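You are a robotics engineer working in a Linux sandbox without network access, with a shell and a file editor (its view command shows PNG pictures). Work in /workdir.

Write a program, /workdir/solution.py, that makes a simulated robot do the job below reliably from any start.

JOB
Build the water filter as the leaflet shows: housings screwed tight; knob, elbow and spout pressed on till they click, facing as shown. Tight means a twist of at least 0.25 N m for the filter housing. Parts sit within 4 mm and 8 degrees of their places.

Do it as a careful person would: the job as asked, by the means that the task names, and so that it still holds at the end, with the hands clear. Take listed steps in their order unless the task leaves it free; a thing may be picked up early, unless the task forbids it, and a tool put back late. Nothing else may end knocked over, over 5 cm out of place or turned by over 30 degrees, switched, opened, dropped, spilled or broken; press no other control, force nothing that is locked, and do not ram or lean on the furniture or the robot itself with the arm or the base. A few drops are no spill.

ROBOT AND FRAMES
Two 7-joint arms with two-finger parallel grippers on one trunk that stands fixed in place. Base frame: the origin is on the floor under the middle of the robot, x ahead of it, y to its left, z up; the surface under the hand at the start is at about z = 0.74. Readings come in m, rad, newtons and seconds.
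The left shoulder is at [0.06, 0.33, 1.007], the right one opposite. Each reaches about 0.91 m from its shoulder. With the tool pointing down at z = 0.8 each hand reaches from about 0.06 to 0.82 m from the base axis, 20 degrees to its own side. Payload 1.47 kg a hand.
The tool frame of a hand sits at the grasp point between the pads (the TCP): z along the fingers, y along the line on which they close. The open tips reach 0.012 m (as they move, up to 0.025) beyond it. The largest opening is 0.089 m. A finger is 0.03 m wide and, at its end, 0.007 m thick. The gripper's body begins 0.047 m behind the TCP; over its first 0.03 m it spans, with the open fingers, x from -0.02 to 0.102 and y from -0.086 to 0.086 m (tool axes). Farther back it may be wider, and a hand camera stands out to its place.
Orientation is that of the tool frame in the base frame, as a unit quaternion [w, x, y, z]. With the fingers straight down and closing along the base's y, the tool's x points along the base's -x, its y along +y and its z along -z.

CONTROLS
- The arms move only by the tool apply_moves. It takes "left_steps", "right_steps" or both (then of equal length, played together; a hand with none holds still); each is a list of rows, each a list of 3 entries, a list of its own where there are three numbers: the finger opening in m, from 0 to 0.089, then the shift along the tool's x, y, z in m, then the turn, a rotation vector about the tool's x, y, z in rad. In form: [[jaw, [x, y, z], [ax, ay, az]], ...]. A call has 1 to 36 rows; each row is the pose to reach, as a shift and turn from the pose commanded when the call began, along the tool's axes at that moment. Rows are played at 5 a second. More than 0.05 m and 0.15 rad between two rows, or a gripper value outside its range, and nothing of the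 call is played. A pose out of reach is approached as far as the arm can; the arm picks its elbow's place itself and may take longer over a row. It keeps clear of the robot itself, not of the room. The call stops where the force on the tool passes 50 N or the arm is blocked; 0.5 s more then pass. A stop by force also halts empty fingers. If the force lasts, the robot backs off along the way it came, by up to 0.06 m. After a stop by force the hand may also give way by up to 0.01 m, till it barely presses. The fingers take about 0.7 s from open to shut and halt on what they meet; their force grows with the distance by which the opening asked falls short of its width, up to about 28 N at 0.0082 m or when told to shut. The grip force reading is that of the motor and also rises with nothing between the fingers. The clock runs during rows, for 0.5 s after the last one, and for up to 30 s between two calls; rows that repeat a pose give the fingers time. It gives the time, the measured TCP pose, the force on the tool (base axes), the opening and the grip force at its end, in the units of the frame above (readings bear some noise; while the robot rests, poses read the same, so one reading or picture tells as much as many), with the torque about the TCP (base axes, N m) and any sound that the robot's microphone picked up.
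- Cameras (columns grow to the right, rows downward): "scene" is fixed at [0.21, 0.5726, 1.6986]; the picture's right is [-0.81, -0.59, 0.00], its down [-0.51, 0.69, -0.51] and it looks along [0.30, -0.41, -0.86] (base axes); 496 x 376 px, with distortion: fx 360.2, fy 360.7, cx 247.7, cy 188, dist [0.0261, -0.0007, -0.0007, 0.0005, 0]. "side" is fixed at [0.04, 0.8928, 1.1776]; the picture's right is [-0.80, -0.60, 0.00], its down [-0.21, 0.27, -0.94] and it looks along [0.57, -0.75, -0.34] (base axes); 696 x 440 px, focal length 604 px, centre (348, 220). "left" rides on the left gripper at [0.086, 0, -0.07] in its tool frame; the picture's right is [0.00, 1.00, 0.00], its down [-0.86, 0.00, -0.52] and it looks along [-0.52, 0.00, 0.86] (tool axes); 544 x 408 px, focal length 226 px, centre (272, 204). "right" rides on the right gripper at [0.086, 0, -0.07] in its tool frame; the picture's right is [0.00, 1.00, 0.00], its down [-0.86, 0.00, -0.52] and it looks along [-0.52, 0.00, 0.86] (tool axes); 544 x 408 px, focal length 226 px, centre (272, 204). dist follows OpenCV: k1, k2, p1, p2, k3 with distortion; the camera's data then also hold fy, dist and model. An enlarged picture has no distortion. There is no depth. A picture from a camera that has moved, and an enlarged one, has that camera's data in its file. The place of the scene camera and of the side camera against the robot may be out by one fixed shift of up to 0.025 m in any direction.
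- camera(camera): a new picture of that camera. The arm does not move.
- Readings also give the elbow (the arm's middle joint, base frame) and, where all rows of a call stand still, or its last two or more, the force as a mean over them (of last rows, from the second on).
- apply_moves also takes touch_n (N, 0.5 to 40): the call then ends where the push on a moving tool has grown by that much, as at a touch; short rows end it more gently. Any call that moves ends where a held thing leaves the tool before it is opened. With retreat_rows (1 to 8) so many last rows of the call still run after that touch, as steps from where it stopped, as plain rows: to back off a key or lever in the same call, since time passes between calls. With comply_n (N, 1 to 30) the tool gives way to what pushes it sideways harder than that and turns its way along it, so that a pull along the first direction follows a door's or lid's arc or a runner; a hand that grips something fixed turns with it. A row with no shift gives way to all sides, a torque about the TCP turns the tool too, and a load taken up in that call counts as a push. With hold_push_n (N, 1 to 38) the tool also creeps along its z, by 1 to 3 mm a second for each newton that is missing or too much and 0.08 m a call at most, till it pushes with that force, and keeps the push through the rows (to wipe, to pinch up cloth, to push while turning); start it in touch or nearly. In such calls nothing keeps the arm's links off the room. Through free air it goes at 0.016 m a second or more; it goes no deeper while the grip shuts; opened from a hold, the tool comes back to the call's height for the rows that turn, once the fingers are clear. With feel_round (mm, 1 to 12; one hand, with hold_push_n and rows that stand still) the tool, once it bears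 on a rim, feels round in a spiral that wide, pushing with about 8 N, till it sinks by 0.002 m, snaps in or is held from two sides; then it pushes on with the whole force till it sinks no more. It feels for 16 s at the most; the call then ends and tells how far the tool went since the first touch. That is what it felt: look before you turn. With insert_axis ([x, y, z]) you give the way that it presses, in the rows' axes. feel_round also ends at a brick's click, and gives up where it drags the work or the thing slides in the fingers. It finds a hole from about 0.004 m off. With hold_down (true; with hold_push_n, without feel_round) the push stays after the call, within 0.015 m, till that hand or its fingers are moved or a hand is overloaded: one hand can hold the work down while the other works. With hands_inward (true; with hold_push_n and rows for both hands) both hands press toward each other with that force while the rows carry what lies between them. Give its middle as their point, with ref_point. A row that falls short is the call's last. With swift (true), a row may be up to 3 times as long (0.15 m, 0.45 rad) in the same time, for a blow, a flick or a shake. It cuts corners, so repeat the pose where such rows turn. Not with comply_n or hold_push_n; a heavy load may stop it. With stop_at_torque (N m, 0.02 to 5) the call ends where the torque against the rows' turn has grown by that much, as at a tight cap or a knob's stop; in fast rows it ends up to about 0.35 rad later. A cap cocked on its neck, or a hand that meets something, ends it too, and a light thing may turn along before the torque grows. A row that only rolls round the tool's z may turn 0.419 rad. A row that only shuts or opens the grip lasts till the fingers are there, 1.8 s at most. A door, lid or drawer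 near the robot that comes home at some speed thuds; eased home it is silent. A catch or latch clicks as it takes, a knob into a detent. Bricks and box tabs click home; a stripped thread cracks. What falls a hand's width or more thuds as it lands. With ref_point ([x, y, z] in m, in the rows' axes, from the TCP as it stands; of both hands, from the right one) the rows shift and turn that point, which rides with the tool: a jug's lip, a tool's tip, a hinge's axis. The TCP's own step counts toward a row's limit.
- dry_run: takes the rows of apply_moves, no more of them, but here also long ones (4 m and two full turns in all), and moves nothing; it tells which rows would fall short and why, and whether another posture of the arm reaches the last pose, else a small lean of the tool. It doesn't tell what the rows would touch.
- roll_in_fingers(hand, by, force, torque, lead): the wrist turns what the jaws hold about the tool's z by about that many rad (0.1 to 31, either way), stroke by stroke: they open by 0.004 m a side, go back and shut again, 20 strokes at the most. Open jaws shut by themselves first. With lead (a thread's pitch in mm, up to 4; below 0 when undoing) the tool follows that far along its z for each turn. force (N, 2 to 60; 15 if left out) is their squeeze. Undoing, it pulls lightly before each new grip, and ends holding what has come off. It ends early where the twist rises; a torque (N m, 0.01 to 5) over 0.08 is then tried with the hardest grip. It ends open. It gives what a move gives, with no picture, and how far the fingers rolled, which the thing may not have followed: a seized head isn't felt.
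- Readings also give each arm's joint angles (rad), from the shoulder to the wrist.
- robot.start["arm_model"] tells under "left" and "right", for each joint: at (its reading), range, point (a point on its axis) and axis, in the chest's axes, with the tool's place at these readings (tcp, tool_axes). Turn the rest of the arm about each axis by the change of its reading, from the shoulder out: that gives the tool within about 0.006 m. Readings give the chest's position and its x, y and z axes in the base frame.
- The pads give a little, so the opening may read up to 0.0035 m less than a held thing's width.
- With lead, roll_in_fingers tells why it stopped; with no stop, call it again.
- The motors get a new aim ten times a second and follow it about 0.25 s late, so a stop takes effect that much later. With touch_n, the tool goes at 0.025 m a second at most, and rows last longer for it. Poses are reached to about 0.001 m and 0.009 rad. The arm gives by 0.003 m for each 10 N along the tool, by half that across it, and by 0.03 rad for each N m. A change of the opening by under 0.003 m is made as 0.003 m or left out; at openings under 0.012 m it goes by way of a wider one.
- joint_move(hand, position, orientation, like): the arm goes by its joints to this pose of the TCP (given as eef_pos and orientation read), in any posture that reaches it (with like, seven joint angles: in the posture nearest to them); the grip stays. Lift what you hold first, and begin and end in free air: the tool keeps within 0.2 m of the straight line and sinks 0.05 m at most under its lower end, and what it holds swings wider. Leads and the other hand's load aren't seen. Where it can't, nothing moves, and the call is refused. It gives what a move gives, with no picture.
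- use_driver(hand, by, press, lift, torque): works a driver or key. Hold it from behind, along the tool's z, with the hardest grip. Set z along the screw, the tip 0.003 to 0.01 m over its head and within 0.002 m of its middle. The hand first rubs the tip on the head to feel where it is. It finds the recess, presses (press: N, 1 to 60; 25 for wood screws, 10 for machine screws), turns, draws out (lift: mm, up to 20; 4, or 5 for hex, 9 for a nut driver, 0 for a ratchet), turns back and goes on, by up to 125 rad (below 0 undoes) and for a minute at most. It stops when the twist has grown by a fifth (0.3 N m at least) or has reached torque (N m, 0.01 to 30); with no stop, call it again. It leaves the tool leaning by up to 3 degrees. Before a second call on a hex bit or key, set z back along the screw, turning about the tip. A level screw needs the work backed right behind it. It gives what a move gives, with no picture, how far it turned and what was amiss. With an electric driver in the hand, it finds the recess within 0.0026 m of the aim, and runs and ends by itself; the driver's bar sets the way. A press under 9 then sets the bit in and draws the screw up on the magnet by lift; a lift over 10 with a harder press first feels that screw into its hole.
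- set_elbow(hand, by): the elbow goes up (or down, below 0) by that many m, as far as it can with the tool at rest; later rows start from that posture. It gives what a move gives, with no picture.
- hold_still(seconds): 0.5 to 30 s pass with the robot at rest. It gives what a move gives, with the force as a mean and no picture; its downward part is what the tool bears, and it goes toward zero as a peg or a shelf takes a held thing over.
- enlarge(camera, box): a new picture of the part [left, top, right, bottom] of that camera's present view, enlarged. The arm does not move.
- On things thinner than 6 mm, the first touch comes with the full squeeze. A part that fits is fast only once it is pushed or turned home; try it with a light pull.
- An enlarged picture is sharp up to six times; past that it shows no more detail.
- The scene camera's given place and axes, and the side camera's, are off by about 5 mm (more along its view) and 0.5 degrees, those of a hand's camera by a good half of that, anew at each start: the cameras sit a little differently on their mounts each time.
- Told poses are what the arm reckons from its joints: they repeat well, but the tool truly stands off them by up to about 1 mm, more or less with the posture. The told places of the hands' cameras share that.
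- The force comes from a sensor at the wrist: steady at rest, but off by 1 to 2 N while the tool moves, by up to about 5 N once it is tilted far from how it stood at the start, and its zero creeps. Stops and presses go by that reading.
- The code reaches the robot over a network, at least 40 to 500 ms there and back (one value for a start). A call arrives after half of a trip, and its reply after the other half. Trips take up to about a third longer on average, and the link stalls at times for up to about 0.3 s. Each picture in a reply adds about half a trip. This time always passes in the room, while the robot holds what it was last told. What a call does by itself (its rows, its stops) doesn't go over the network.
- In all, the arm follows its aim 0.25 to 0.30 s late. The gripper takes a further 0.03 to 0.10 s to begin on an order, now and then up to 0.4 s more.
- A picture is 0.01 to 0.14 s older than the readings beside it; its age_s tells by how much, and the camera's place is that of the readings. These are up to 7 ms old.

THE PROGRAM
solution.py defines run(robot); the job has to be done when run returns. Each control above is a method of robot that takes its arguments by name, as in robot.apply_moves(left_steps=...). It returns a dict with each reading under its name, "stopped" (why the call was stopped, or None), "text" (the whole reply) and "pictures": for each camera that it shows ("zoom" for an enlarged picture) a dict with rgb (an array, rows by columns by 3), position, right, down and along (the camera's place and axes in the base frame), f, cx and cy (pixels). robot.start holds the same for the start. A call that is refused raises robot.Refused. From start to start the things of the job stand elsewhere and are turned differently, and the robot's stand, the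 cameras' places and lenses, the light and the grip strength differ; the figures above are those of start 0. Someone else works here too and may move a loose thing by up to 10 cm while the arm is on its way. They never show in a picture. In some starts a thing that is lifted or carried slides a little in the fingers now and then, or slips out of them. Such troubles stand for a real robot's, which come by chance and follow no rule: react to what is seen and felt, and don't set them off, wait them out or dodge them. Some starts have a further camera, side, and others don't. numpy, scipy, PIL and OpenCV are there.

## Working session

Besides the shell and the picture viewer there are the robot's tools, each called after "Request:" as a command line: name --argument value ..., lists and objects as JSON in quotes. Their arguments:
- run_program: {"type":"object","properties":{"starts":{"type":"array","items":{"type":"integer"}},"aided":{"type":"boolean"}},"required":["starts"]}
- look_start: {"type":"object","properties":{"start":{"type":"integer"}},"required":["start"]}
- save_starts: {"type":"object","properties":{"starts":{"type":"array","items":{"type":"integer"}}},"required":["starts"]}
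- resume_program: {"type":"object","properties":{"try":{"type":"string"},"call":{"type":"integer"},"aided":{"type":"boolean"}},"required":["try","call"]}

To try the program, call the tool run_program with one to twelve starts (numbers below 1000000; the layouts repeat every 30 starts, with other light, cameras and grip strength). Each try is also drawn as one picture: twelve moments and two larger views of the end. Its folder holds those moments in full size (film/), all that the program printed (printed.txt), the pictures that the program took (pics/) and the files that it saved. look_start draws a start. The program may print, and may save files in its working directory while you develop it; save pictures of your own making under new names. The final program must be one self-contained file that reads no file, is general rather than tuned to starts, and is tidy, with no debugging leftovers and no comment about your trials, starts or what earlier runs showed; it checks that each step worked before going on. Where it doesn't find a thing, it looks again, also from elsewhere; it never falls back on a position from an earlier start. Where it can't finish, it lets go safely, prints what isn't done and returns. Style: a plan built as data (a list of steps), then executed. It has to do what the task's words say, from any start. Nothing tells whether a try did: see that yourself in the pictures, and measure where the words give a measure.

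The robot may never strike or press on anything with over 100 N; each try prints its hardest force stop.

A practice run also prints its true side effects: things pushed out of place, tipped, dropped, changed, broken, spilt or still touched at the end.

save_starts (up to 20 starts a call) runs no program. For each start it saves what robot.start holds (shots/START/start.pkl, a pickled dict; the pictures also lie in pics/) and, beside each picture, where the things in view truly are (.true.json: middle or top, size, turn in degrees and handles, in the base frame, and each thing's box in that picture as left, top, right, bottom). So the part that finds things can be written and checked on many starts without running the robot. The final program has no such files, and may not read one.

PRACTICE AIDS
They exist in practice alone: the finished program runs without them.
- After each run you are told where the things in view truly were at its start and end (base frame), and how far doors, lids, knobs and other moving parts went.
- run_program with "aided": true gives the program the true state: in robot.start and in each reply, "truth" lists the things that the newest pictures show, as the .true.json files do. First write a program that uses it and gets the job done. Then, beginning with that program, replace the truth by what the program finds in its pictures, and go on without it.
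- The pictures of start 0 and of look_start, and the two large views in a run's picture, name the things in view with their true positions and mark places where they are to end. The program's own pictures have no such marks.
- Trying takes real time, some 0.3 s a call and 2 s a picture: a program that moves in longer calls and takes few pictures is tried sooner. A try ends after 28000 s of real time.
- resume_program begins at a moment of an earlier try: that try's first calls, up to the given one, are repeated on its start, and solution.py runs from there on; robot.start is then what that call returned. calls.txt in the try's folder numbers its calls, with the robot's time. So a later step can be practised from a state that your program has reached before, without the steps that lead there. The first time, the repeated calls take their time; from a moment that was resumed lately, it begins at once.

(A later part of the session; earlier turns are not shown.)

```bash
cd /workdir; cat src/45_finding* src/47_scene*
```

```text
# ---------------------------------------------------------------- finding

CELL = 0.004
WORK_AREA = ((0.2, -0.72), (1.0, 0.72))
Find = namedtuple("Find", "score kind pose")


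def wood_tone(views):
    samples = np.vstack([tones(v.rgb)[v.open_sight()][::17] for v in views])
    return np.median(samples[samples[:, 0] - samples[:, 1] > 0.25], axis=0)


def halo(kind, T):
    """Points round a part, on the top that it rests on."""
    foot = (*carry(T, kind.centre)[:2], carry(T, kind.cloud)[:, 2].min() + MM)
    return around(np.arange(12) * np.pi / 6) * (kind.reach + 0.012) + foot


def resting_poses(kind, rests, yaws):
    """For each way of resting, the poses at the yaws that look different."""
    return [[turn(Z, yaw) @ rest for yaw in ([0] if kind.round and abs(rest[2, 2]) > 0.99 else yaws)] for rest in rests]


class ColourMap:
    """The colours that a set of views shows on level grids over the table.

    What is seen on the known solids counts for less, above all if they are round or it is plain and light.
    """

    def __init__(self, views, screens, known=(), area=WORK_AREA):
        tubes = [pair for pair in known if isinstance(pair[1], Tube)]
        self.sights = [(v, (v.open_sight() & v.past(screens, 2)).astype(np.float32),
                        np.where(v.past(known, 2), 1, 0.4 + 0.3 * v.past(tubes, 2) - 0.0015 * v.colour("deck")))
                       for v in views]
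        self.corner = np.array(area[0])
        self.shape = tuple(np.ceil((area[1] - self.corner) / CELL).astype(int))
        self.levels = {}

    def warp(self, view, layer, z):
        grid = np.array([[0, CELL, self.corner[0]], [CELL, 0, self.corner[1]], [0, 0, z], [0, 0, 1]])
        lens = np.array([[view.focal, 0, view.principal[0]], [0, view.focal, view.principal[1]], [0, 0, 1]])
        return cv2.warpPerspective(layer, lens @ (inverse(view.camera) @ grid)[:3], self.shape[::-1],
                                   flags=cv2.INTER_LINEAR | cv2.WARP_INVERSE_MAP).astype(np.float32)

    def level(self, colour, z):
        """The mean fit to a colour at a height, over the views that show the place."""
        key = colour, round(z / 0.006)
        if key not in self.levels:
            total, weight = 0.0, 0.3
            for view, sight, worth in self.sights:
                seen = self.warp(view, sight, key[1] * 0.006)
                total = total + seen * self.warp(view, worth * view.colour(colour), key[1] * 0.006) / 255
                weight = weight + seen
            self.levels[key] = total / weight
        return self.levels[key]

    def share(self, colour, points):
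        """For each cell, how well the points fit a colour if their origin is moved there."""
        total = np.zeros(self.shape, np.float32)
        for x, y, z in points:
            move = np.array([[1, 0, -round(y / CELL)], [0, 1, -round(x / CELL)]], np.float32)
            total += cv2.warpAffine(self.level(colour, z), move, self.shape[::-1], flags=cv2.INTER_NEAREST)
        return total / len(points)

    def match(self, kind, T):
        shares = [self.share(colour, points) for colour, points in kind.tints(T)]
        if kind.reach < 0.1:
            ground = self.share("ground", halo(kind, T))
            return (np.mean(shares, axis=0) + np.min(shares, axis=0)) / 2 * np.sqrt(ground)
        return np.mean(shares, axis=0)

    def places(self, kind, rests, yaws):
        """The likeliest places by colour alone, best first, each with the poses worth trying there."""
        groups = resting_poses(kind, rests, yaws)
        matches = [np.stack([self.match(kind, T) for T in group]) for group in groups]
        best = cv2.GaussianBlur(np.concatenate(matches).max(0), (0, 0), 0.8)
        cells = np.argwhere((best == maximum_filter(best, 5)) & (best > 0.2))
        for i, j in sorted(cells, key=lambda cell: -best[cell[0], cell[1]]):
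            poses = []
            for group, match in zip(groups, matches):
                near = match[:, max(i - 2, 0):i + 3, max(j - 2, 0):j + 3]
                by_yaw = near.max((1, 2))
                peaks = np.flatnonzero(by_yaw >= maximum_filter(by_yaw, 3, mode="wrap"))
                for k in sorted(peaks, key=lambda k: -by_yaw[k])[:3]:
                    cell = np.array(np.unravel_index(near[k].argmax(), near[k].shape)) + np.maximum((i - 2, j - 2), 0)
                    if by_yaw[k] > 0.75 * best[i, j]:
                        poses.append(shift(*(self.corner + CELL * cell)) @ group[k])
            yield poses

    def best_fits(self, kind, rests):
        """Each of the rests, at each of many yaws, moved to where its colours fit best; the best first."""
        fits = []
        for T in sum(resting_poses(kind, rests, np.arange(0, 2 * np.pi, 0.009 / kind.reach)), []):
            match = np.mean([self.share(colour, points) for colour, points in kind.tints(T)], axis=0)
            cell = np.array(np.unravel_index(match.argmax(), match.shape))
            fits.append((match.max(), shift(*(self.corner + CELL * cell)) @ T))
        return [T for _, T in sorted(fits, key=lambda one: -one[0])]


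def colour_share(colour, points, views, screens):
    values = np.concatenate([v.lookup(v.colour(colour), v.project(points)[v.shows(points, screens)])
                             for v in views] + [[]])
    return values.sum() / 255 / (len(values) + 0.2 * len(points))


def colour_fit(kind, T, views, screens=()):
    """How well the pictures show the part's colours where T puts it."""
    return float(np.mean([colour_share(colour, points, views, screens) for colour, points in kind.tints(T)]))


def fit_on_stem(T, views, screens):
    """Refine the pose of a spout that stands in a bush, where it can lean a little."""
    return fit(SPOUT, T, views, (2, 2, 0, 2, 2, 4), (3, 2, 1.2, 0.7), screens, pose(T[:3, 3]))


def examine(kind, poses, views, screens=()):
    """Fit the best of some rough poses to the pictures, and score it by edges and colour."""
    views = [v for v in views if v.may_show(kind, poses[0])]
    tries = []
    for T in poses:
        spans = (8, 8, 0, 0, 0, 0 if kind.round and abs(T[2, 2]) > 0.99 else 10)
        begin, edges = sweep(kind, T, views, spans, screens)
        colour = colour_fit(kind, moved(T, kind, begin), views, screens)
        tries.append((edges * np.sqrt(colour) * (1.1 if T[2, 2] > 0.99 else 1), T, spans, begin))
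    best = max(tries, key=lambda one: one[0])
    rivals = [one for one in tries if one[0] > 0.8 * best[0] and abs(one[1][2, 2] - best[1][2, 2]) > 0.2]
    finalists = [best] + sorted(rivals, key=lambda one: -one[0])[:1]
    fits = [fit(kind, T, views, spans, screens=screens, begin=begin) for _, T, spans, begin in finalists]
    fits += [fit_on_stem(T, views, screens) for T, _ in fits if kind is SPOUT and T[2, 2] > 0.99]
    return max((judged(kind, *one, views, screens) for one in fits), key=lambda find: find.score)


def examine_leaning(kind, T, views, screens):
    """Fit a part near a rough pose, where it may lean on something."""
    views = [v for v in views if v.may_show(kind, T)]
    T = moved(T, kind, sweep(kind, T, views, (7, 7, 0, 0, 0, 0 if kind.reach < 0.04 else 5), screens)[0])
    T, support = fit(kind, T, views, (8, 8, 10, 15, 15, 0 if kind.round else 15), (5, 4, 3, 2, 1.2, 0.7), screens,
                     T @ pose(kind.centre))
    return judged(kind, T, 0.85 * support, views, screens)


def judged(kind, T, support, views, screens):
    """Score a fitted pose by its edges, its colours and the bare ground round it.

    The leaflet is printed with edges all over, so its colours count for more.
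    """
    colour = colour_fit(kind, T, views, screens)
    if kind is LEAFLET:
        return Find(colour ** 3 * ramp(support, 0, 0.35), kind, T)
    alone = 1.0
    if kind.reach < 0.1:
        ground = colour_share("ground", halo(kind, T), views, [*screens, *Thing(kind, T).placed_solids()])
        alone = ramp(ground, -0.3, 0.5) * (carry(T, kind.cloud)[:, 2].min() > TABLE - 3 * MM)
    return Find(support * np.sqrt(colour) * alone, kind, T)


def pad_outline(opening):
    """Points and tangents along the edges of the two pads, in the tool's frame."""
    tip, points, tangents = tip_reach(opening) - 0.8 * MM, [], []
    for y in (-opening / 2, opening / 2):
        for start, way, length in (((-14.7 * MM, y, tip - 3 * MM), -Z, 20),
                                   ((-12 * MM, y, tip), X, 24),
                                   ((14.7 * MM, y + np.sign(y) * 1.5 * MM, tip), np.sign(y) * Y, 4)):
            points.append(np.array(start) + np.arange(length)[:, None] * MM * way)
            tangents.append(np.tile(way, (length, 1)))
    return np.vstack(points), np.vstack(tangents)


def calibrate(hand, base, base_views, pad_view):
    """Find how the camera truly sits on the hand, from pictures of the base and of the pads.

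    The unknowns are the camera's offset (6), the base's offset (6) and the pads' gap (1).
    """
    spread = np.array([3, 3, 6, 0, 0, 0, 5, 5, 1, 0, 0, 0, 0.01]) * MM
    spread[[3, 4, 5, 9, 10, 11, 12]] = 0.5 * DEG, 0.5 * DEG, 0.5 * DEG, 0.1 * DEG, 0.1 * DEG, 2 * DEG, 0.01
    hand.lens_error = np.eye(4)
    corners = np.array([(*at, DECK + 8) for at in NECKS + [INLET, OUTLET]]) * MM
    sighted = [v.project(carry(locate(BASE, base, [v], (12, 12, 6, 0, 0, 1.5))[0], corners)) for v in base_views]

    def placed(x, i):
        if i < len(base_views):
            return moved(base, BASE, x[6:12])
        return pad_view.tool @ np.diag([1, 1 + x[12], 1, 1])

    def pixels(x, i, view, points):
        return view.project(carry(placed(x, i), points), view.told @ nudge(x[:6]))

    def gather(x):
        hand.lens_error = nudge(x[:6])
        marks = [v.visible_edges(placed(x, 0), BASE) for v in base_views]
        return marks + [pad_view.marks(placed(x, len(marks)), *pad_outline(pad_view.opening))]

    def misfit(x):
        return np.concatenate([(pixels(x, i, v, corners) - sighted[i]).ravel()
                               for i, v in enumerate(base_views)] + [x / spread])

    rough = least_squares(misfit, np.zeros(13), x_scale=spread, loss="soft_l1").x
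    x, support = settle(rough, spread, (2, 1.5, 1, 0.7, 0.6), gather, lambda x, i, m: pixels(x, i, m.view, m.points))
    hand.lens_error = nudge(x[:6])
    return placed(x, 0), support


# ---------------------------------------------------------------- what is where

EVERY_YAW = np.arange(0, 360, 15) * DEG
FACING = np.arange(-30, 31, 5) * DEG
PLAIN, GOOD, SURE, CLEAR, SEEN = 0.6, 0.5, 0.4, 0.4, 0.3
LOOSE_KINDS = [*CARTRIDGES.values(), *[PLUG] * 3, *[HOUSING] * 3, KNOB, ELBOW, CUP, GRATE]
HOLDERS = {RING: 20 * MM, SPOUT: 28 * MM}


def overlap(a, b):
    """How deep the surface of one thing lies inside the other; below zero, how far apart they are."""
    if np.linalg.norm(a.middle - b.middle) > a.kind.reach + b.kind.reach + 0.01:
        return -np.inf
    points = carry(a.pose, np.vstack([a.kind.cloud, a.kind.centre]))
    return -min(s.depth(carry(inverse(b.pose @ s.pose), points)).min() for s in b.kind.solids)


def solids_of(things):
    return [pair for thing in things for pair in thing.placed_solids()]


class Scene:
    """The things on the table, as last seen."""

    def __init__(self):
        self.things = []

    def every(self, *kinds):
        return [thing for thing in self.things if thing.kind in kinds]

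    def screens(self, but=()):
        """The solids that can hide things; the clear housings do not count."""
        return [pair for pair in solids_of(thing for thing in self.things if thing not in but)
                if pair[1].colour != "glass"]

    def floor(self, point):
        """The height of the top on which a thing would rest at this point."""
        for thing in self.every(BASE, RACK, STAND):
            plate = thing.kind.solids[0]
            if (np.abs(carry(inverse(thing.pose @ plate.pose), point)[:2]) < plate.half[:2]).all():
                return thing.pose[2, 3] + 2 * plate.half[2]
        return TABLE

    def colours_in(self, views):
        return ColourMap(views, solids_of(self.every(LEAFLET)))

    def candidates(self, kind, colours, views, count, but=(), rests=None, yaws=EVERY_YAW, needed=0):
        """Examined poses for a kind at the places that its colours suggest; more, while too few are good."""
        finds, others = [], [thing for thing in self.things if thing not in but]
        left = {False: 3 * count, True: 3}
        for poses in colours.places(kind, rests or [shift(z=TABLE) @ T for T in kind.rests], yaws):
            rise = 0 if rests or not poses else self.floor(carry(poses[0], kind.centre)) - TABLE
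            poses = [shift(z=rise) @ T for T in poses if left[rise > 0]]
            poses = [T for T in poses if all(overlap(Thing(kind, T), other) < 8 * MM for other in others)]
            if poses:
                finds.append(examine(kind, poses, views, self.screens(but)))
                left[rise > 0] -= 1
            good = [carry(find.pose, kind.centre) for find in finds if find.score > GOOD]
            apart = sum(all(np.linalg.norm(a - b) > 0.02 for b in good[:i]) for i, a in enumerate(good))
            if left[False] <= (2 * count if apart >= needed else 0):
                break
        return finds

    def claim(self, wanted, finds, least=SURE):
        """Give the best finds that do not overlap to the things wanted; gives those left without.

        The grate comes last, as its plain outline fits the cup too.
        """
        wanted, taken = list(wanted), [cup for cup in self.every(CUP) if cup not in wanted and not cup.built_in]
        for find in sorted(finds, key=lambda find: (find.kind is GRATE, -find.score)):
            here = Thing(find.kind, find.pose)
            suitors = [thing for thing in wanted if thing.kind is find.kind]
            apart = all(max(overlap(here, t), overlap(t, here)) < 4 * MM and distance(t.pose, here.pose) > 0.012
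                        for t in taken)
            if find.score > least and suitors and apart:
                thing = min(suitors, key=lambda thing: np.linalg.norm(thing.middle - here.middle))
                thing.built_in &= here.sits_at(thing.pose)
                thing.pose = find.pose
                wanted.remove(thing)
                taken.append(thing)
        self.things += [thing for thing in taken if thing not in self.things]
        return wanted

    def search(self, wanted, views, least, **how):
        """Look for the things in the pictures; gives those that were not found."""
        if not wanted:
            return []
        colours = self.colours_in(views)
        finds = [find for kind, count in Counter(thing.kind for thing in wanted).items()
                 for find in self.candidates(kind, colours, views, count + 4, wanted, needed=count, **how)]
        return self.claim(wanted, finds, least)

    def leaning_candidates(self, thing, views, but):
        """Examined poses round a thing's last place, in which it leans on others or lies the wrong way up."""
        others, finds, tried = [other for other in self.things if other not in but], [], []
        colours = ColourMap(views, solids_of(self.every(LEAFLET)), solids_of(others),
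                            thing.middle[:2] + [[-0.25], [0.25]])
        for T in colours.best_fits(thing.kind, thing.kind.tipped())[:600]:
            here = Thing(thing.kind, T)
            novel = all(np.abs(here.cloud - cloud).max() > max(6 * MM, here.kind.reach / 7) for cloud in tried)
            if len(tried) < 30 and novel and all(overlap(here, other) < 8 * MM for other in others):
                tried.append(here.cloud)
                finds.append(examine_leaning(thing.kind, T, views, self.screens(but)))
        best = sorted(finds, key=lambda find: -find.score)[:6]
        return finds + [examine_leaning(thing.kind, find.pose, views, self.screens(but)) for find in best]

    def weigh(self, find, wanted, views):
        """Lower the score of a find that is mostly hidden, lies inside another thing, rests on nothing or is a mirage.

        The empty cup has the grate's outline, but not its holes.
        """
        here, screens = Thing(find.kind, find.pose), self.screens(wanted)
        depth = max(overlap(here, other) for other in self.things if other not in wanted)
        flat = here.cloud[:, 2].min() < TABLE + 5 * MM and (not here.leans or here.pose[2, 2] < -0.99)
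        mirages = sum(np.linalg.norm(point - here.middle) < 0.01
                      for thing in wanted if thing.kind is find.kind for point in thing.mirages)
        shown = np.mean(sorted(view.shows(here.cloud, screens).mean() for view in views)[-2:])
        trust = ramp(shown, 0.2, 0.65) * ramp(depth, 0.012, 0.005) * 0.85 ** mirages
        trust *= 1 if flat or depth > -6 * MM else 0.6
        if find.kind is GRATE and any(distance(cup.pose, here.pose) < 0.03 for cup in self.every(CUP)):
            trust *= ramp(colour_share("busy", GRATE.tints(find.pose)[0][1], views, ()), -0.25, 0.3)
        return find._replace(score=find.score * trust)

    def search_closely(self, wanted, views, least):
        """Look for things that went astray: also on the deck, at their haunts, and leaning on others."""
        colours, screens, finds = self.colours_in(views), self.screens(wanted), []
        for thing in wanted:
            kind, thing.strayed = thing.kind, True
            some = self.candidates(kind, colours, views, 5, wanted, needed=1)
            deck_high = [raised(T, TABLE + DECK * MM) for T in kind.rests]
            some += [find for find in self.candidates(kind, colours, views, 5, wanted, deck_high)
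                     if self.floor(carry(find.pose, kind.centre)) > TABLE + 2 * BOARD * MM]
            if kind in HOLDERS:
                some += self.candidates(kind, colours, views, 3, wanted, [shift(z=TABLE + HOLDERS[kind])])
            some += [examine(kind, [T], views, screens) for T in (thing.pose, *thing.haunts)]
            some += [examine_leaning(kind, raised(find.pose, 0.005), views, screens)
                     for find in sorted(some, key=lambda find: -find.score)[:4]]
            some = [self.weigh(find, wanted, views) for find in some]
            if max(find.score for find in some) < PLAIN or thing.leans:
                some += [self.weigh(find, wanted, views) for find in self.leaning_candidates(thing, views, wanted)]
            finds += some
        return self.claim(wanted, finds, least)

    def reconsider(self, thing, views, score):
        """Try every way that a thing could lie in its place; gives whether one beats the score clearly."""
        place = shift(*thing.middle[:2], self.floor(thing.middle))
        poses = [place @ T for group in resting_poses(thing.kind, thing.kind.rests, EVERY_YAW) for T in group]
        find = examine(thing.kind, poses, views, self.screens([thing]))
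        better = find.score > max(score + 0.15, SURE)
        if better:
            thing.pose = find.pose
        return better

    def move_base(self, T):
        """Note that the base stands at T, with all that is built in."""
        base = self.every(BASE)[0]
        push = T @ inverse(base.pose)
        for thing in self.things:
            if thing is base or thing.built_in:
                thing.pose = push @ thing.pose

    def doubtful(self, views):
        """The loose things that the pictures should show in their places, and do not."""
        result = []
        for thing in self.every(RING, SPOUT, *LOOSE_KINDS):
            screens = self.screens([thing])
            shown = [v for v in views if v.shows(thing.cloud, screens).mean() > 0.6]
            if shown and not thing.fast:
                T, support = fit(thing.kind, thing.pose, shown, (2, 2, 0, 0, 0, 3), screens=screens)
                if support * np.sqrt(colour_fit(thing.kind, T, shown, screens)) < SEEN / (1 + thing.built_in):
                    result.append(thing)
        return result

    def take_stock(self, views, least):
        """Find whatever is still missing, the large things first; gives those that did not score the least."""
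        def lacking(kinds):
            return [Thing(kind, np.eye(4)) for kind in dict.fromkeys(kinds)
                    for _ in range(kinds.count(kind) - len(self.every(kind)))]

        missing = []
        for kinds, height in (([RING] * 3, HOLDERS[RING]), ([LEAFLET], 0), ([SPOUT], HOLDERS[SPOUT])):
            missing += self.search(lacking(kinds), views, least, rests=[shift(z=TABLE + height)], yaws=FACING)
        rings, spouts = sorted(self.every(RING), key=lambda ring: ring.middle[1]), self.every(SPOUT)
        if len(rings) == 3 and not self.every(RACK):
            across = np.cross(rings[2].middle - rings[0].middle, Z)
            self.things.append(Thing(RACK, frame((*rings[1].middle[:2], TABLE), Z, across)))
            for ring in rings:
                ring.pose = frame(ring.pose[:3, 3], Z, across)
        if spouts and not self.every(STAND):
            guess = frame((*spouts[0].pose[:2, 3], TABLE), Z, spouts[0].pose[:3, 0])
            self.things.append(Thing(STAND, locate(STAND, guess, views, (2, 2, 0, 0, 0, 6))[0]))
        return missing + self.search(lacking(LOOSE_KINDS), views, least)

    def note_clutter(self, views):
        """Box in whatever else stands on the table: places that no picture shows as wood or as a known thing."""
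        colours = ColourMap(views, solids_of(self.things))
        heights = np.zeros(colours.shape)
        for z in np.arange(0.006, 0.25, 0.012):
            solid = (colours.level("other", TABLE + z) > 0.8) & (heights > z - 0.02)
            heights[solid] = z + 0.006
        tall = cv2.morphologyEx((heights > 0.03).astype(np.uint8), cv2.MORPH_OPEN, np.ones((5, 5), np.uint8))
        count, labels = cv2.connectedComponents(tall)
        for label in range(1, count):
            cells = np.argwhere(labels == label)
            centre, size, angle = cv2.minAreaRect((colours.corner + CELL * cells).astype(np.float32) / MM)
            box = Block(*((-side / 2, side / 2) for side in size), (0, heights[labels == label].max() / MM))
            place = shift(*np.array(centre) * MM, TABLE) @ turn(Z, angle * DEG)
            self.things.append(Thing(Kind("other thing", [box], sure=False), place))
```

```bash
cd /workdir; cat src/40_vision*; cat /tmp/t6.py; cat tools/spoutcases.py tools/stray.py tools/plantest.py tools/sub.py
```

```text
# ---------------------------------------------------------------- seeing

EDGE_FLOOR, EDGE_FULL = 0.008, 0.04
Marks = namedtuple("Marks", "view scale points pixels normals")


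def ramp(value, zero, one):
    return np.clip((value - zero) / (one - zero), 0, 1)


def tones(rgb):
    """Redness, blueness and lightness, as logarithms."""
    red, green, blue = np.moveaxis(np.log(cv2.GaussianBlur(rgb, (0, 0), 0.8) + 0.02), -1, 0)
    return np.stack([red - green, blue - green, green], axis=-1)


def colour_layers(tone):
    """How well each pixel fits the parts' colours, from its tone against the table's wood."""
    red, blue, light = np.moveaxis(tone, -1, 0)
    cool = blue - red
    plain = ramp(cool, 0.95, 0.75) * ramp(red + blue, -0.45, -0.25)
    grey = ramp(cool, 0.17, 0.35) * plain
    slope = np.hypot(*np.gradient(light))
    layers = {"grey": grey,
              "busy": ramp(cv2.GaussianBlur(slope, (0, 0), 1.5), 0.03, 0.09),
              "white": grey * ramp(light, -0.3, 0.1),
              "glass": grey * ramp(light, -0.7, -0.4) * ramp(light, 0.55, 0.25),
              "dark": np.maximum(grey * ramp(light, 0.15, -0.2), ramp(light, -0.9, -1.2) * plain),
              "pale": ramp(cool, 0.06, 0.2) * plain * ramp(light, -0.8, -0.3),
              "red": ramp(red, 0.12, 0.35),
              "green": ramp(red + blue, -0.4, -0.7) * ramp(red, -0.3, -0.5),
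              "blue": ramp(cool, 0.75, 1.05) * ramp(blue, 0.35, 0.5),
              "wood": ramp(np.hypot(red, blue), 0.22, 0.12) * ramp(light, -1.2, -0.9)}
    layers["other"] = 1 - layers["wood"]
    layers["deck"] = grey * ramp(light, -0.6, -0.3) * (1 - layers["busy"])
    layers["steel"] = np.maximum(grey * ramp(light, -1.1, -0.7), layers["busy"])
    layers["ground"] = np.maximum(layers["wood"], grey * ramp(light, 0.0, 0.3))
    return {name: (255 * layer).astype(np.uint8) for name, layer in layers.items()}


class View:
    """One picture of a hand's camera, with the place that it was taken from."""

    def __init__(self, hand, picture):
        self.hand, self.opening = hand, hand.opening
        axes = np.stack([picture[name] for name in ("right", "down", "along")], axis=1)
        self.told = pose(picture["position"], Rotation.from_matrix(axes).as_matrix())
        self.focal = picture["f"]
        self.principal = np.array([picture["cx"], picture["cy"]]) - 0.5
        self.rgb = np.asarray(picture["rgb"], np.float32) / 255
        self.size = np.array(self.rgb.shape[1::-1])
        self.smooth = cv2.GaussianBlur(np.sqrt(self.rgb), (0, 0), 0.8)
        self.made = {}

    @property
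    def camera(self):
        return self.hand.offset @ self.told @ self.hand.lens_error

    @property
    def tool(self):
        return self.hand.offset @ self.told @ inverse(CAMERA_MOUNT)

    def project(self, points, camera=None):
        local = carry(inverse(self.camera if camera is None else camera), points)
        return self.focal * local[..., :2] / np.maximum(local[..., 2:], 1e-3) + self.principal

    def pixels_per_metre(self, point):
        return self.focal / max(carry(inverse(self.camera), point)[2], 0.03)

    def inside(self, pixels, margin=1):
        return ((pixels >= margin) & (pixels <= self.size - 1 - margin)).all(-1)

    def lookup(self, layer, pixels):
        cells = np.clip(np.rint(pixels), 0, self.size - 1).astype(int)
        return layer[cells[..., 1], cells[..., 0]]

    def own_solids(self):
        return [(self.tool, solid) for solid in finger_solids(self.opening) + HAND_BODY[:1]]

    def past(self, screens, margin):
        """Where the picture is not covered by (pose, solid) pairs, with a margin in pixels."""
        mask = np.ones(self.rgb.shape[:2], np.uint8)
        for T, solid in screens:
            points = carry(T @ solid.pose, solid.surface(0.01))
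            points = points[carry(inverse(self.camera), points)[:, 2] > 0.01]
            if len(points):
                cv2.fillConvexPoly(mask, cv2.convexHull(self.project(points).astype(np.int32)), 0)
        mask[[0, -1]] = mask[:, [0, -1]] = 0
        return cv2.erode(mask, np.ones((2 * margin + 1,) * 2, np.uint8)).astype(bool)

    def open_sight(self):
        if self.made.get("lens") is not self.hand.lens_error:
            self.made.update(lens=self.hand.lens_error, open=self.past(self.own_solids(), 3))
        return self.made["open"]

    def edge_layers(self):
        """Edge strength from 0 to 255, for eight directions of the edge's normal."""
        if "edges" not in self.made:
            gx, gy = (cv2.Sobel(self.smooth, -1, *order, scale=1 / 8) for order in ((1, 0), (0, 1)))
            layers = []
            for c, s, _ in around(np.arange(8) * np.pi / 8):
                across = np.linalg.norm(c * gx + s * gy, axis=2)
                along = np.linalg.norm(c * gy - s * gx, axis=2)
                ridge = across - along - 0.5 * cv2.GaussianBlur(across, (0, 0), 2.5)
                layers.append(np.sqrt(np.clip((ridge - 0.002) / 0.025, 0, 1)) * 255)
            self.made["edges"] = np.stack(layers).astype(np.uint8)
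        return self.made["edges"]

    def colour(self, name):
        if "colours" not in self.made:
            self.made["colours"] = colour_layers(tones(self.rgb) - self.hand.wood)
        return self.made["colours"][name]

    def marks(self, T, points, tangents):
        """Model edge points that lie in the picture, with their pixels and normals."""
        pixels = self.project(carry(T, points))
        way = unit(self.project(carry(T, points + 1e-4 * tangents)) - pixels)
        keep = self.inside(pixels, 2)
        scale = self.pixels_per_metre(carry(T, points[keep].mean(0))) if keep.any() else 0.0
        return Marks(self, scale, points[keep], pixels[keep], way[keep, ::-1] * (1, -1))

    def shows(self, points, screens=()):
        """Which of the points lie in the picture, hidden neither by the hand nor by the screens."""
        pixels = self.project(points)
        seen = self.inside(pixels, 2)
        if np.linalg.norm(points - self.tool[:3, 3], axis=1).min(initial=1) < 0.06:
            screens = self.own_solids() + list(screens)
        else:
            seen &= self.lookup(self.open_sight(), pixels)
        return seen & ~hidden(points, self.camera[:3, 3], screens, 0.0) if seen.any() else seen

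    def may_show(self, kind, T):
        middle = carry(T, kind.centre)
        return self.inside(self.project(middle), -kind.reach * self.pixels_per_metre(middle))

    def visible_edges(self, T, kind, screens=()):
        eye = self.camera[:3, 3]
        gap = max(2 * MM, 5 / self.pixels_per_metre(carry(T, kind.centre)))
        points, tangents = [], []
        for solid in kind.solids:
            p, t = solid.outline(carry(inverse(T @ solid.pose), eye), gap)
            points.append(carry(solid.pose, p))
            tangents.append(t @ solid.pose[:3, :3].T)
        points, tangents = np.vstack(points), np.vstack(tangents)
        keep = self.shows(carry(T, points), screens)
        keep &= ~hidden(carry(T, points), eye, [(T, s) for s in kind.solids], -0.7 * MM)
        return self.marks(T, points[keep], tangents[keep])

    def trace(self, marks, reach):
        """Search along each mark's normal; gives the edge's offset in pixels and a weight."""
        steps = np.arange(-np.ceil(reach) - 1.5, np.ceil(reach) + 1.6, 0.5)
        line = marks.pixels[:, None] + steps[:, None] * marks.normals[:, None]
        aside = marks.normals[:, None, ::-1] * (1.3, -1.3)
        profile = sum(cv2.remap(self.smooth, (line + k * aside).astype(np.float32), None, cv2.INTER_LINEAR,
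                                borderMode=cv2.BORDER_REPLICATE) for k in (-1, 0, 1)) / 3
        slope = np.linalg.norm(profile[:, 2:] - profile[:, :-2], axis=2)
        before, here, after = slope[:, :-2], slope[:, 1:-1], slope[:, 2:]
        merit = (np.minimum(here, EDGE_FULL) + 0.1 * here) * np.exp(-(steps[2:-2] / reach) ** 2)
        merit *= (here >= before) & (here >= after)
        best = (np.arange(len(merit)), merit.argmax(1))
        bend = np.minimum(before[best] - 2 * here[best] + after[best], -1e-9)
        offset = steps[2:-2][best[1]] + 0.5 * np.clip(0.5 * (before[best] - after[best]) / bend, -1, 1)
        return offset, np.clip((here[best] - EDGE_FLOOR) / EDGE_FULL, 0, 1) * (merit[best] > 0)


def settle(start, spread, reaches, gather, pixels_of):
    """Move parameters till model edges lie on picture edges.

    spread holds each parameter's prior deviation (0 keeps it fixed); gather(x) gives the
    marks, and pixels_of(x, i, marks) the pixels of the i-th of them. Each reach (in mm) is
    one round of search. Returns the parameters and the share of marks that met an edge.
    """
    x, free = np.array(start, float), np.flatnonzero(spread)
    prior = np.diag(1 / np.asarray(spread, float)[free] ** 2)
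    support = 0.0
    for reach in reaches:
        rows = []
        for i, marks in enumerate(gather(x)):
            if len(marks.points) == 0:
                continue
            span = float(np.clip(reach * MM * marks.scale, 2, 30))
            offset, weight = marks.view.trace(marks, span)
            slopes = [((pixels_of(x + 1e-5 * np.eye(len(x))[k], i, marks) - marks.pixels)
                       * marks.normals).sum(1) / 1e-5 for k in free]
            close = max(0.9, 0.35 * MM * marks.scale)
            rows.append(np.column_stack([offset, weight, np.full(len(offset), span),
                                         np.full(len(offset), close)] + slopes))
        if not rows:
            return x, 0.0
        table = np.vstack(rows)
        (offset, weight, span, close), J = table[:, :4].T, table[:, 4:]
        step = np.zeros(len(free))
        for width in (0.6, 0.4, 0.3, 0.25):
            w = weight / (1 + ((offset - J @ step) / (width * span)) ** 2) ** 2 / close ** 2
            step = np.linalg.solve(J.T @ (J * w[:, None]) + prior, J.T @ (w * offset) - prior @ x[free])
        x[free] += step
        support = float(np.mean(np.minimum(3 * weight, 1) * (np.abs(offset - J @ step) < close)))
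    return x, support


def moved(T, kind, six, pivot=None):
    """T shifted and turned in a pivot's frame; without one, about the part's middle in the base's axes."""
    pivot = pose(carry(T, kind.centre)) if pivot is None else pivot
    return pivot @ nudge(six) @ inverse(pivot) @ T


def fit(kind, T, views, spread, reaches=(2, 1.2, 0.7), screens=(), pivot=None, begin=None):
    """Refine a pose; spread is in mm and degrees. Returns the pose and its edge support."""
    def gather(x):
        return [v.visible_edges(moved(T, kind, x, pivot), kind, screens) for v in views]

    def pixels_of(x, _, marks):
        return marks.view.project(carry(moved(T, kind, x, pivot), marks.points))

    spread = np.array(spread, float) * np.repeat([MM, DEG], 3)
    x, support = settle(np.zeros(6) if begin is None else begin, spread, reaches, gather, pixels_of)
    return moved(T, kind, x, pivot), support


def sweep(kind, T, views, spans, screens=(), pivot=None):
    """Try a grid of small moves (spans in mm and degrees); gives the best, and how it meets edges."""
    marks = [m for m in (v.visible_edges(T, kind, screens) for v in views) if len(m.points)]
    if not marks:
        return np.zeros(6), 0.0
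    pixel = 1 / max(m.scale for m in marks)
    spans = np.array(spans, float) * np.repeat([MM, DEG], 3)
    steps = np.repeat([pixel, pixel / kind.reach], 3) * 1.2
    while np.prod(2 * np.ceil(spans / steps) + 1) > 4000:
        steps *= 1.15
    grid = np.array(list(product(*(np.linspace(-s, s, 2 * int(np.ceil(s / d)) + 1) for s, d in zip(spans, steps)))))
    total = np.zeros(len(grid))
    for m in marks:
        some = slice(None, None, len(m.points) // 120 + 1)
        points, pixels, normals = m.points[some], m.pixels[some], m.normals[some]
        slopes = np.stack([m.view.project(carry(moved(T, kind, 1e-5 * e, pivot), points)) - pixels
                           for e in np.eye(6)]) / 1e-5
        cells = np.clip(np.rint(pixels + np.tensordot(grid, slopes, 1)), 0, m.view.size - 1).astype(int)
        bins = np.rint(np.arctan2(normals[:, 1], normals[:, 0]) * 8 / np.pi).astype(int) % 8
        slack = int(steps[0] * m.scale / 2.5)
        layers = m.view.edge_layers()
        if slack:
            layers = np.stack([cv2.dilate(layer, np.ones((2 * slack + 1,) * 2, np.uint8)) for layer in layers])
        total += layers[bins, cells[..., 1], cells[..., 0]].mean(1) * len(m.points)
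    return grid[total.argmax()], total.max() / 255 / sum(len(m.points) for m in marks)


def locate(kind, T, views, spans, screens=(), pivot=None):
    """Find a part within the spans (mm and degrees) of a guessed pose."""
    begin = sweep(kind, T, views, spans, screens, pivot)[0]
    return fit(kind, T, views, spans, screens=screens, pivot=pivot, begin=begin)
exec(open('/workdir/tools/spoutcases.py').read())
cases=[c for c in spout_cases(('023','026')) if c[1]=='seat'][int(sys.argv[1])::2]
for d,kind,ks,yaw,score,p in cases:
    V,S=load(d,ks); sp=S.every(SPOUT)[0]; screens=S.screens([sp])
    seat=S.every(BASE)[0].pose@PLAN[-1].seat
    ys=np.arange(-20,20.1,1.0); out=[]
    for views in (V[:1],V[1:],V):
        sc=[sweep(SPOUT,seat@turn(Z,y*DEG),views,(0.7,0.7,0,0,0,0),screens)[1] for y in ys]
        sc=np.array(sc); i=sc.argmax(); far=np.abs(ys-ys[i])>3.5
        out.append('%5.1f %.2f/%.2f'%(ys[i]+heading(seat[:3,0])/DEG,sc[i],sc[far].max()))
    T,s=fit(SPOUT,seat@turn(Z,ys[i]*DEG),V,(0.7,0.7,0.7,0,0,2),(1.2,0.7),screens,pose(seat[:3,3]))
    print(d[-11:],ks,'logged %5.1f %.2f'%(yaw,score),'|',' | '.join(out),'| fit %.1f %.2f'%(heading(T[:3,0])/DEG,s),((T-seat)[:3,3]*1000).round(1),flush=True)
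exec(open('/workdir/tools/lib.py').read())
def spout_cases(runs=('023','026','022')):
    """yields (dir, kind, view numbers, logged yaw, score)"""
    for run in runs:
        for d in sorted(glob.glob(f'/workdir/runs/{run}_start*')):
            last=None
            for l in open(d+'/log.txt'):
                m=re.search(r'locate v(\d+) spout  sup',l)
                if m: last=int(m[1])
                m=re.search(r'SIGHT spout ([\d.]+) \[([^\]]*)\] yaw (\S+)',l)
                if m:
                    p=np.array(m[2].split(),float)
                    yield d,('seat' if abs(p[2]-0.789)<0.002 else 'stand' if abs(p[2]-0.768)<0.002 else 'other'),(last,last+1),float(m[3]),float(m[1]),p
def load(d,ks):
    n=int(d.split('start')[1]); hands={s:Hand(FakeRobot(n),s) for s in ('left','right')}
    V=[load_view(f'{d}/v{k:03d}.pkl',hands) for k in ks]
    for v in V[::-1]: S=restore(v,hands)
    return V,S
exec(open('/workdir/tools/lib.py').read())
def case(run,n,ks,name):
    hands={s:Hand(FakeRobot(n),s) for s in ('left','right')}
    V=[load_view(f'/workdir/runs/{run}_start{n}/v{k:03d}.pkl',hands) for k in ks]
    for v in V[::-1]: S=restore(v,hands)
    for h in hands.values(): h.aim=h.pose=h.home
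    c=[t for t in S.things if t.kind.name==name and not t.built_in]
    th=max(c,key=lambda t:t.middle[2])
    return S,V,th,list(hands.values())
def crop(v,kind,T,W=300,label=''):
    c=v.project(carry(T,kind.centre)); r=max(kind.reach*1.35,0.05)*v.pixels_per_metre(carry(T,kind.centre)); s=W/(2*r)
    A=np.array([[s,0,W/2-s*c[0]],[0,s,W/2-s*c[1]]]); im=cv2.warpAffine(bgr(v),A,(W,W),flags=cv2.INTER_CUBIC)
    for p in v.visible_edges(T,kind).pixels: cv2.circle(im,tuple(int(x) for x in (A@np.append(p,1))*16),14,(0,255,0),-1,cv2.LINE_AA,4)
    cv2.putText(im,label,(4,16),0,.5,(0,255,255),1); return im
def brief(f): return '%.2f %s z%.2f y%.2f'%(f.score,carry(f.pose,f.kind.centre).round(3),f.pose[2,2],f.pose[2,1])
SP={70:113,71:117,74:105,77:92,78:111,79:97,103:118}
# plantest.py run:start ...  plans the whole job on the surveyed scene
exec(open('/workdir/tools/lib.py').read())
import re
def first_scene(run,n):
    hands={s:Hand(FakeRobot(n),s) for s in ('left','right')}
    k=int(re.search(r'locate v(\d+)',open(f'/workdir/runs/{run}_start{n}/log.txt').read())[1])
    v=load_view(f'/workdir/runs/{run}_start{n}/v{k:03d}.pkl',hands); S=restore(v,hands)
    if int(run)<20:
        for t in S.every(SPOUT): t.pose=t.pose@shift(z=3*MM)
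    return S,list(hands.values())
def target_of(S,step):
    mate=S.every(step.mate)[0]
    return Target(raised(mate.pose @ step.seat, step.short * MM), mate, step.short*MM, step.depth * MM, step.fix is screw_on)
if __name__=='__main__':
  for a in sys.argv[1:]:
    run,n=a.split(':'); S,hands=first_scene(run,int(n)); t00=time.time(); moves=0; out=[]
    for step in PLAN:
        t0=time.time(); loose=[t for t in S.every(step.kind) if not t.built_in]
        if not loose: out.append('missing '+step.words); continue
        target=target_of(S,step)
        route=min((find_route(hands,t,target,S) for t in loose),key=route_cost); moves+=len(route)
        if not route or len(route)>2 or max(m.cost for m in route)>9 or time.time()-t0>12: out.append('%s %.0fs: '%(step.words[:8]+step.words[-11:-5],time.time()-t0)+(' ; '.join(map(describe,route)) or 'NONE'))
        t=route[0].thing if route else loose[0]
        t.pose=target.mate.pose@step.seat; t.built_in=True
    print('==',a,moves,'moves %.0fs'%(time.time()-t00),*['\n   '+o for o in out],sep=' ',flush=True)
def sub(f,a,b):
    import glob
    f=glob.glob('/workdir/src/%s*'%f)[0] if f[0].isdigit() else f
    s=open(f).read(); assert s.count(a)==1,(f,a,s.count(a)); open(f,'w').write(s.replace(a,b))
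def between(f,a,b,new):
    import glob
    f=glob.glob('/workdir/src/%s*'%f)[0] if f[0].isdigit() else f
    s=open(f).read(); i=s.index(a); j=s.index(b,i) if b else len(s); open(f,'w').write(s[:i]+new+s[j:])
```

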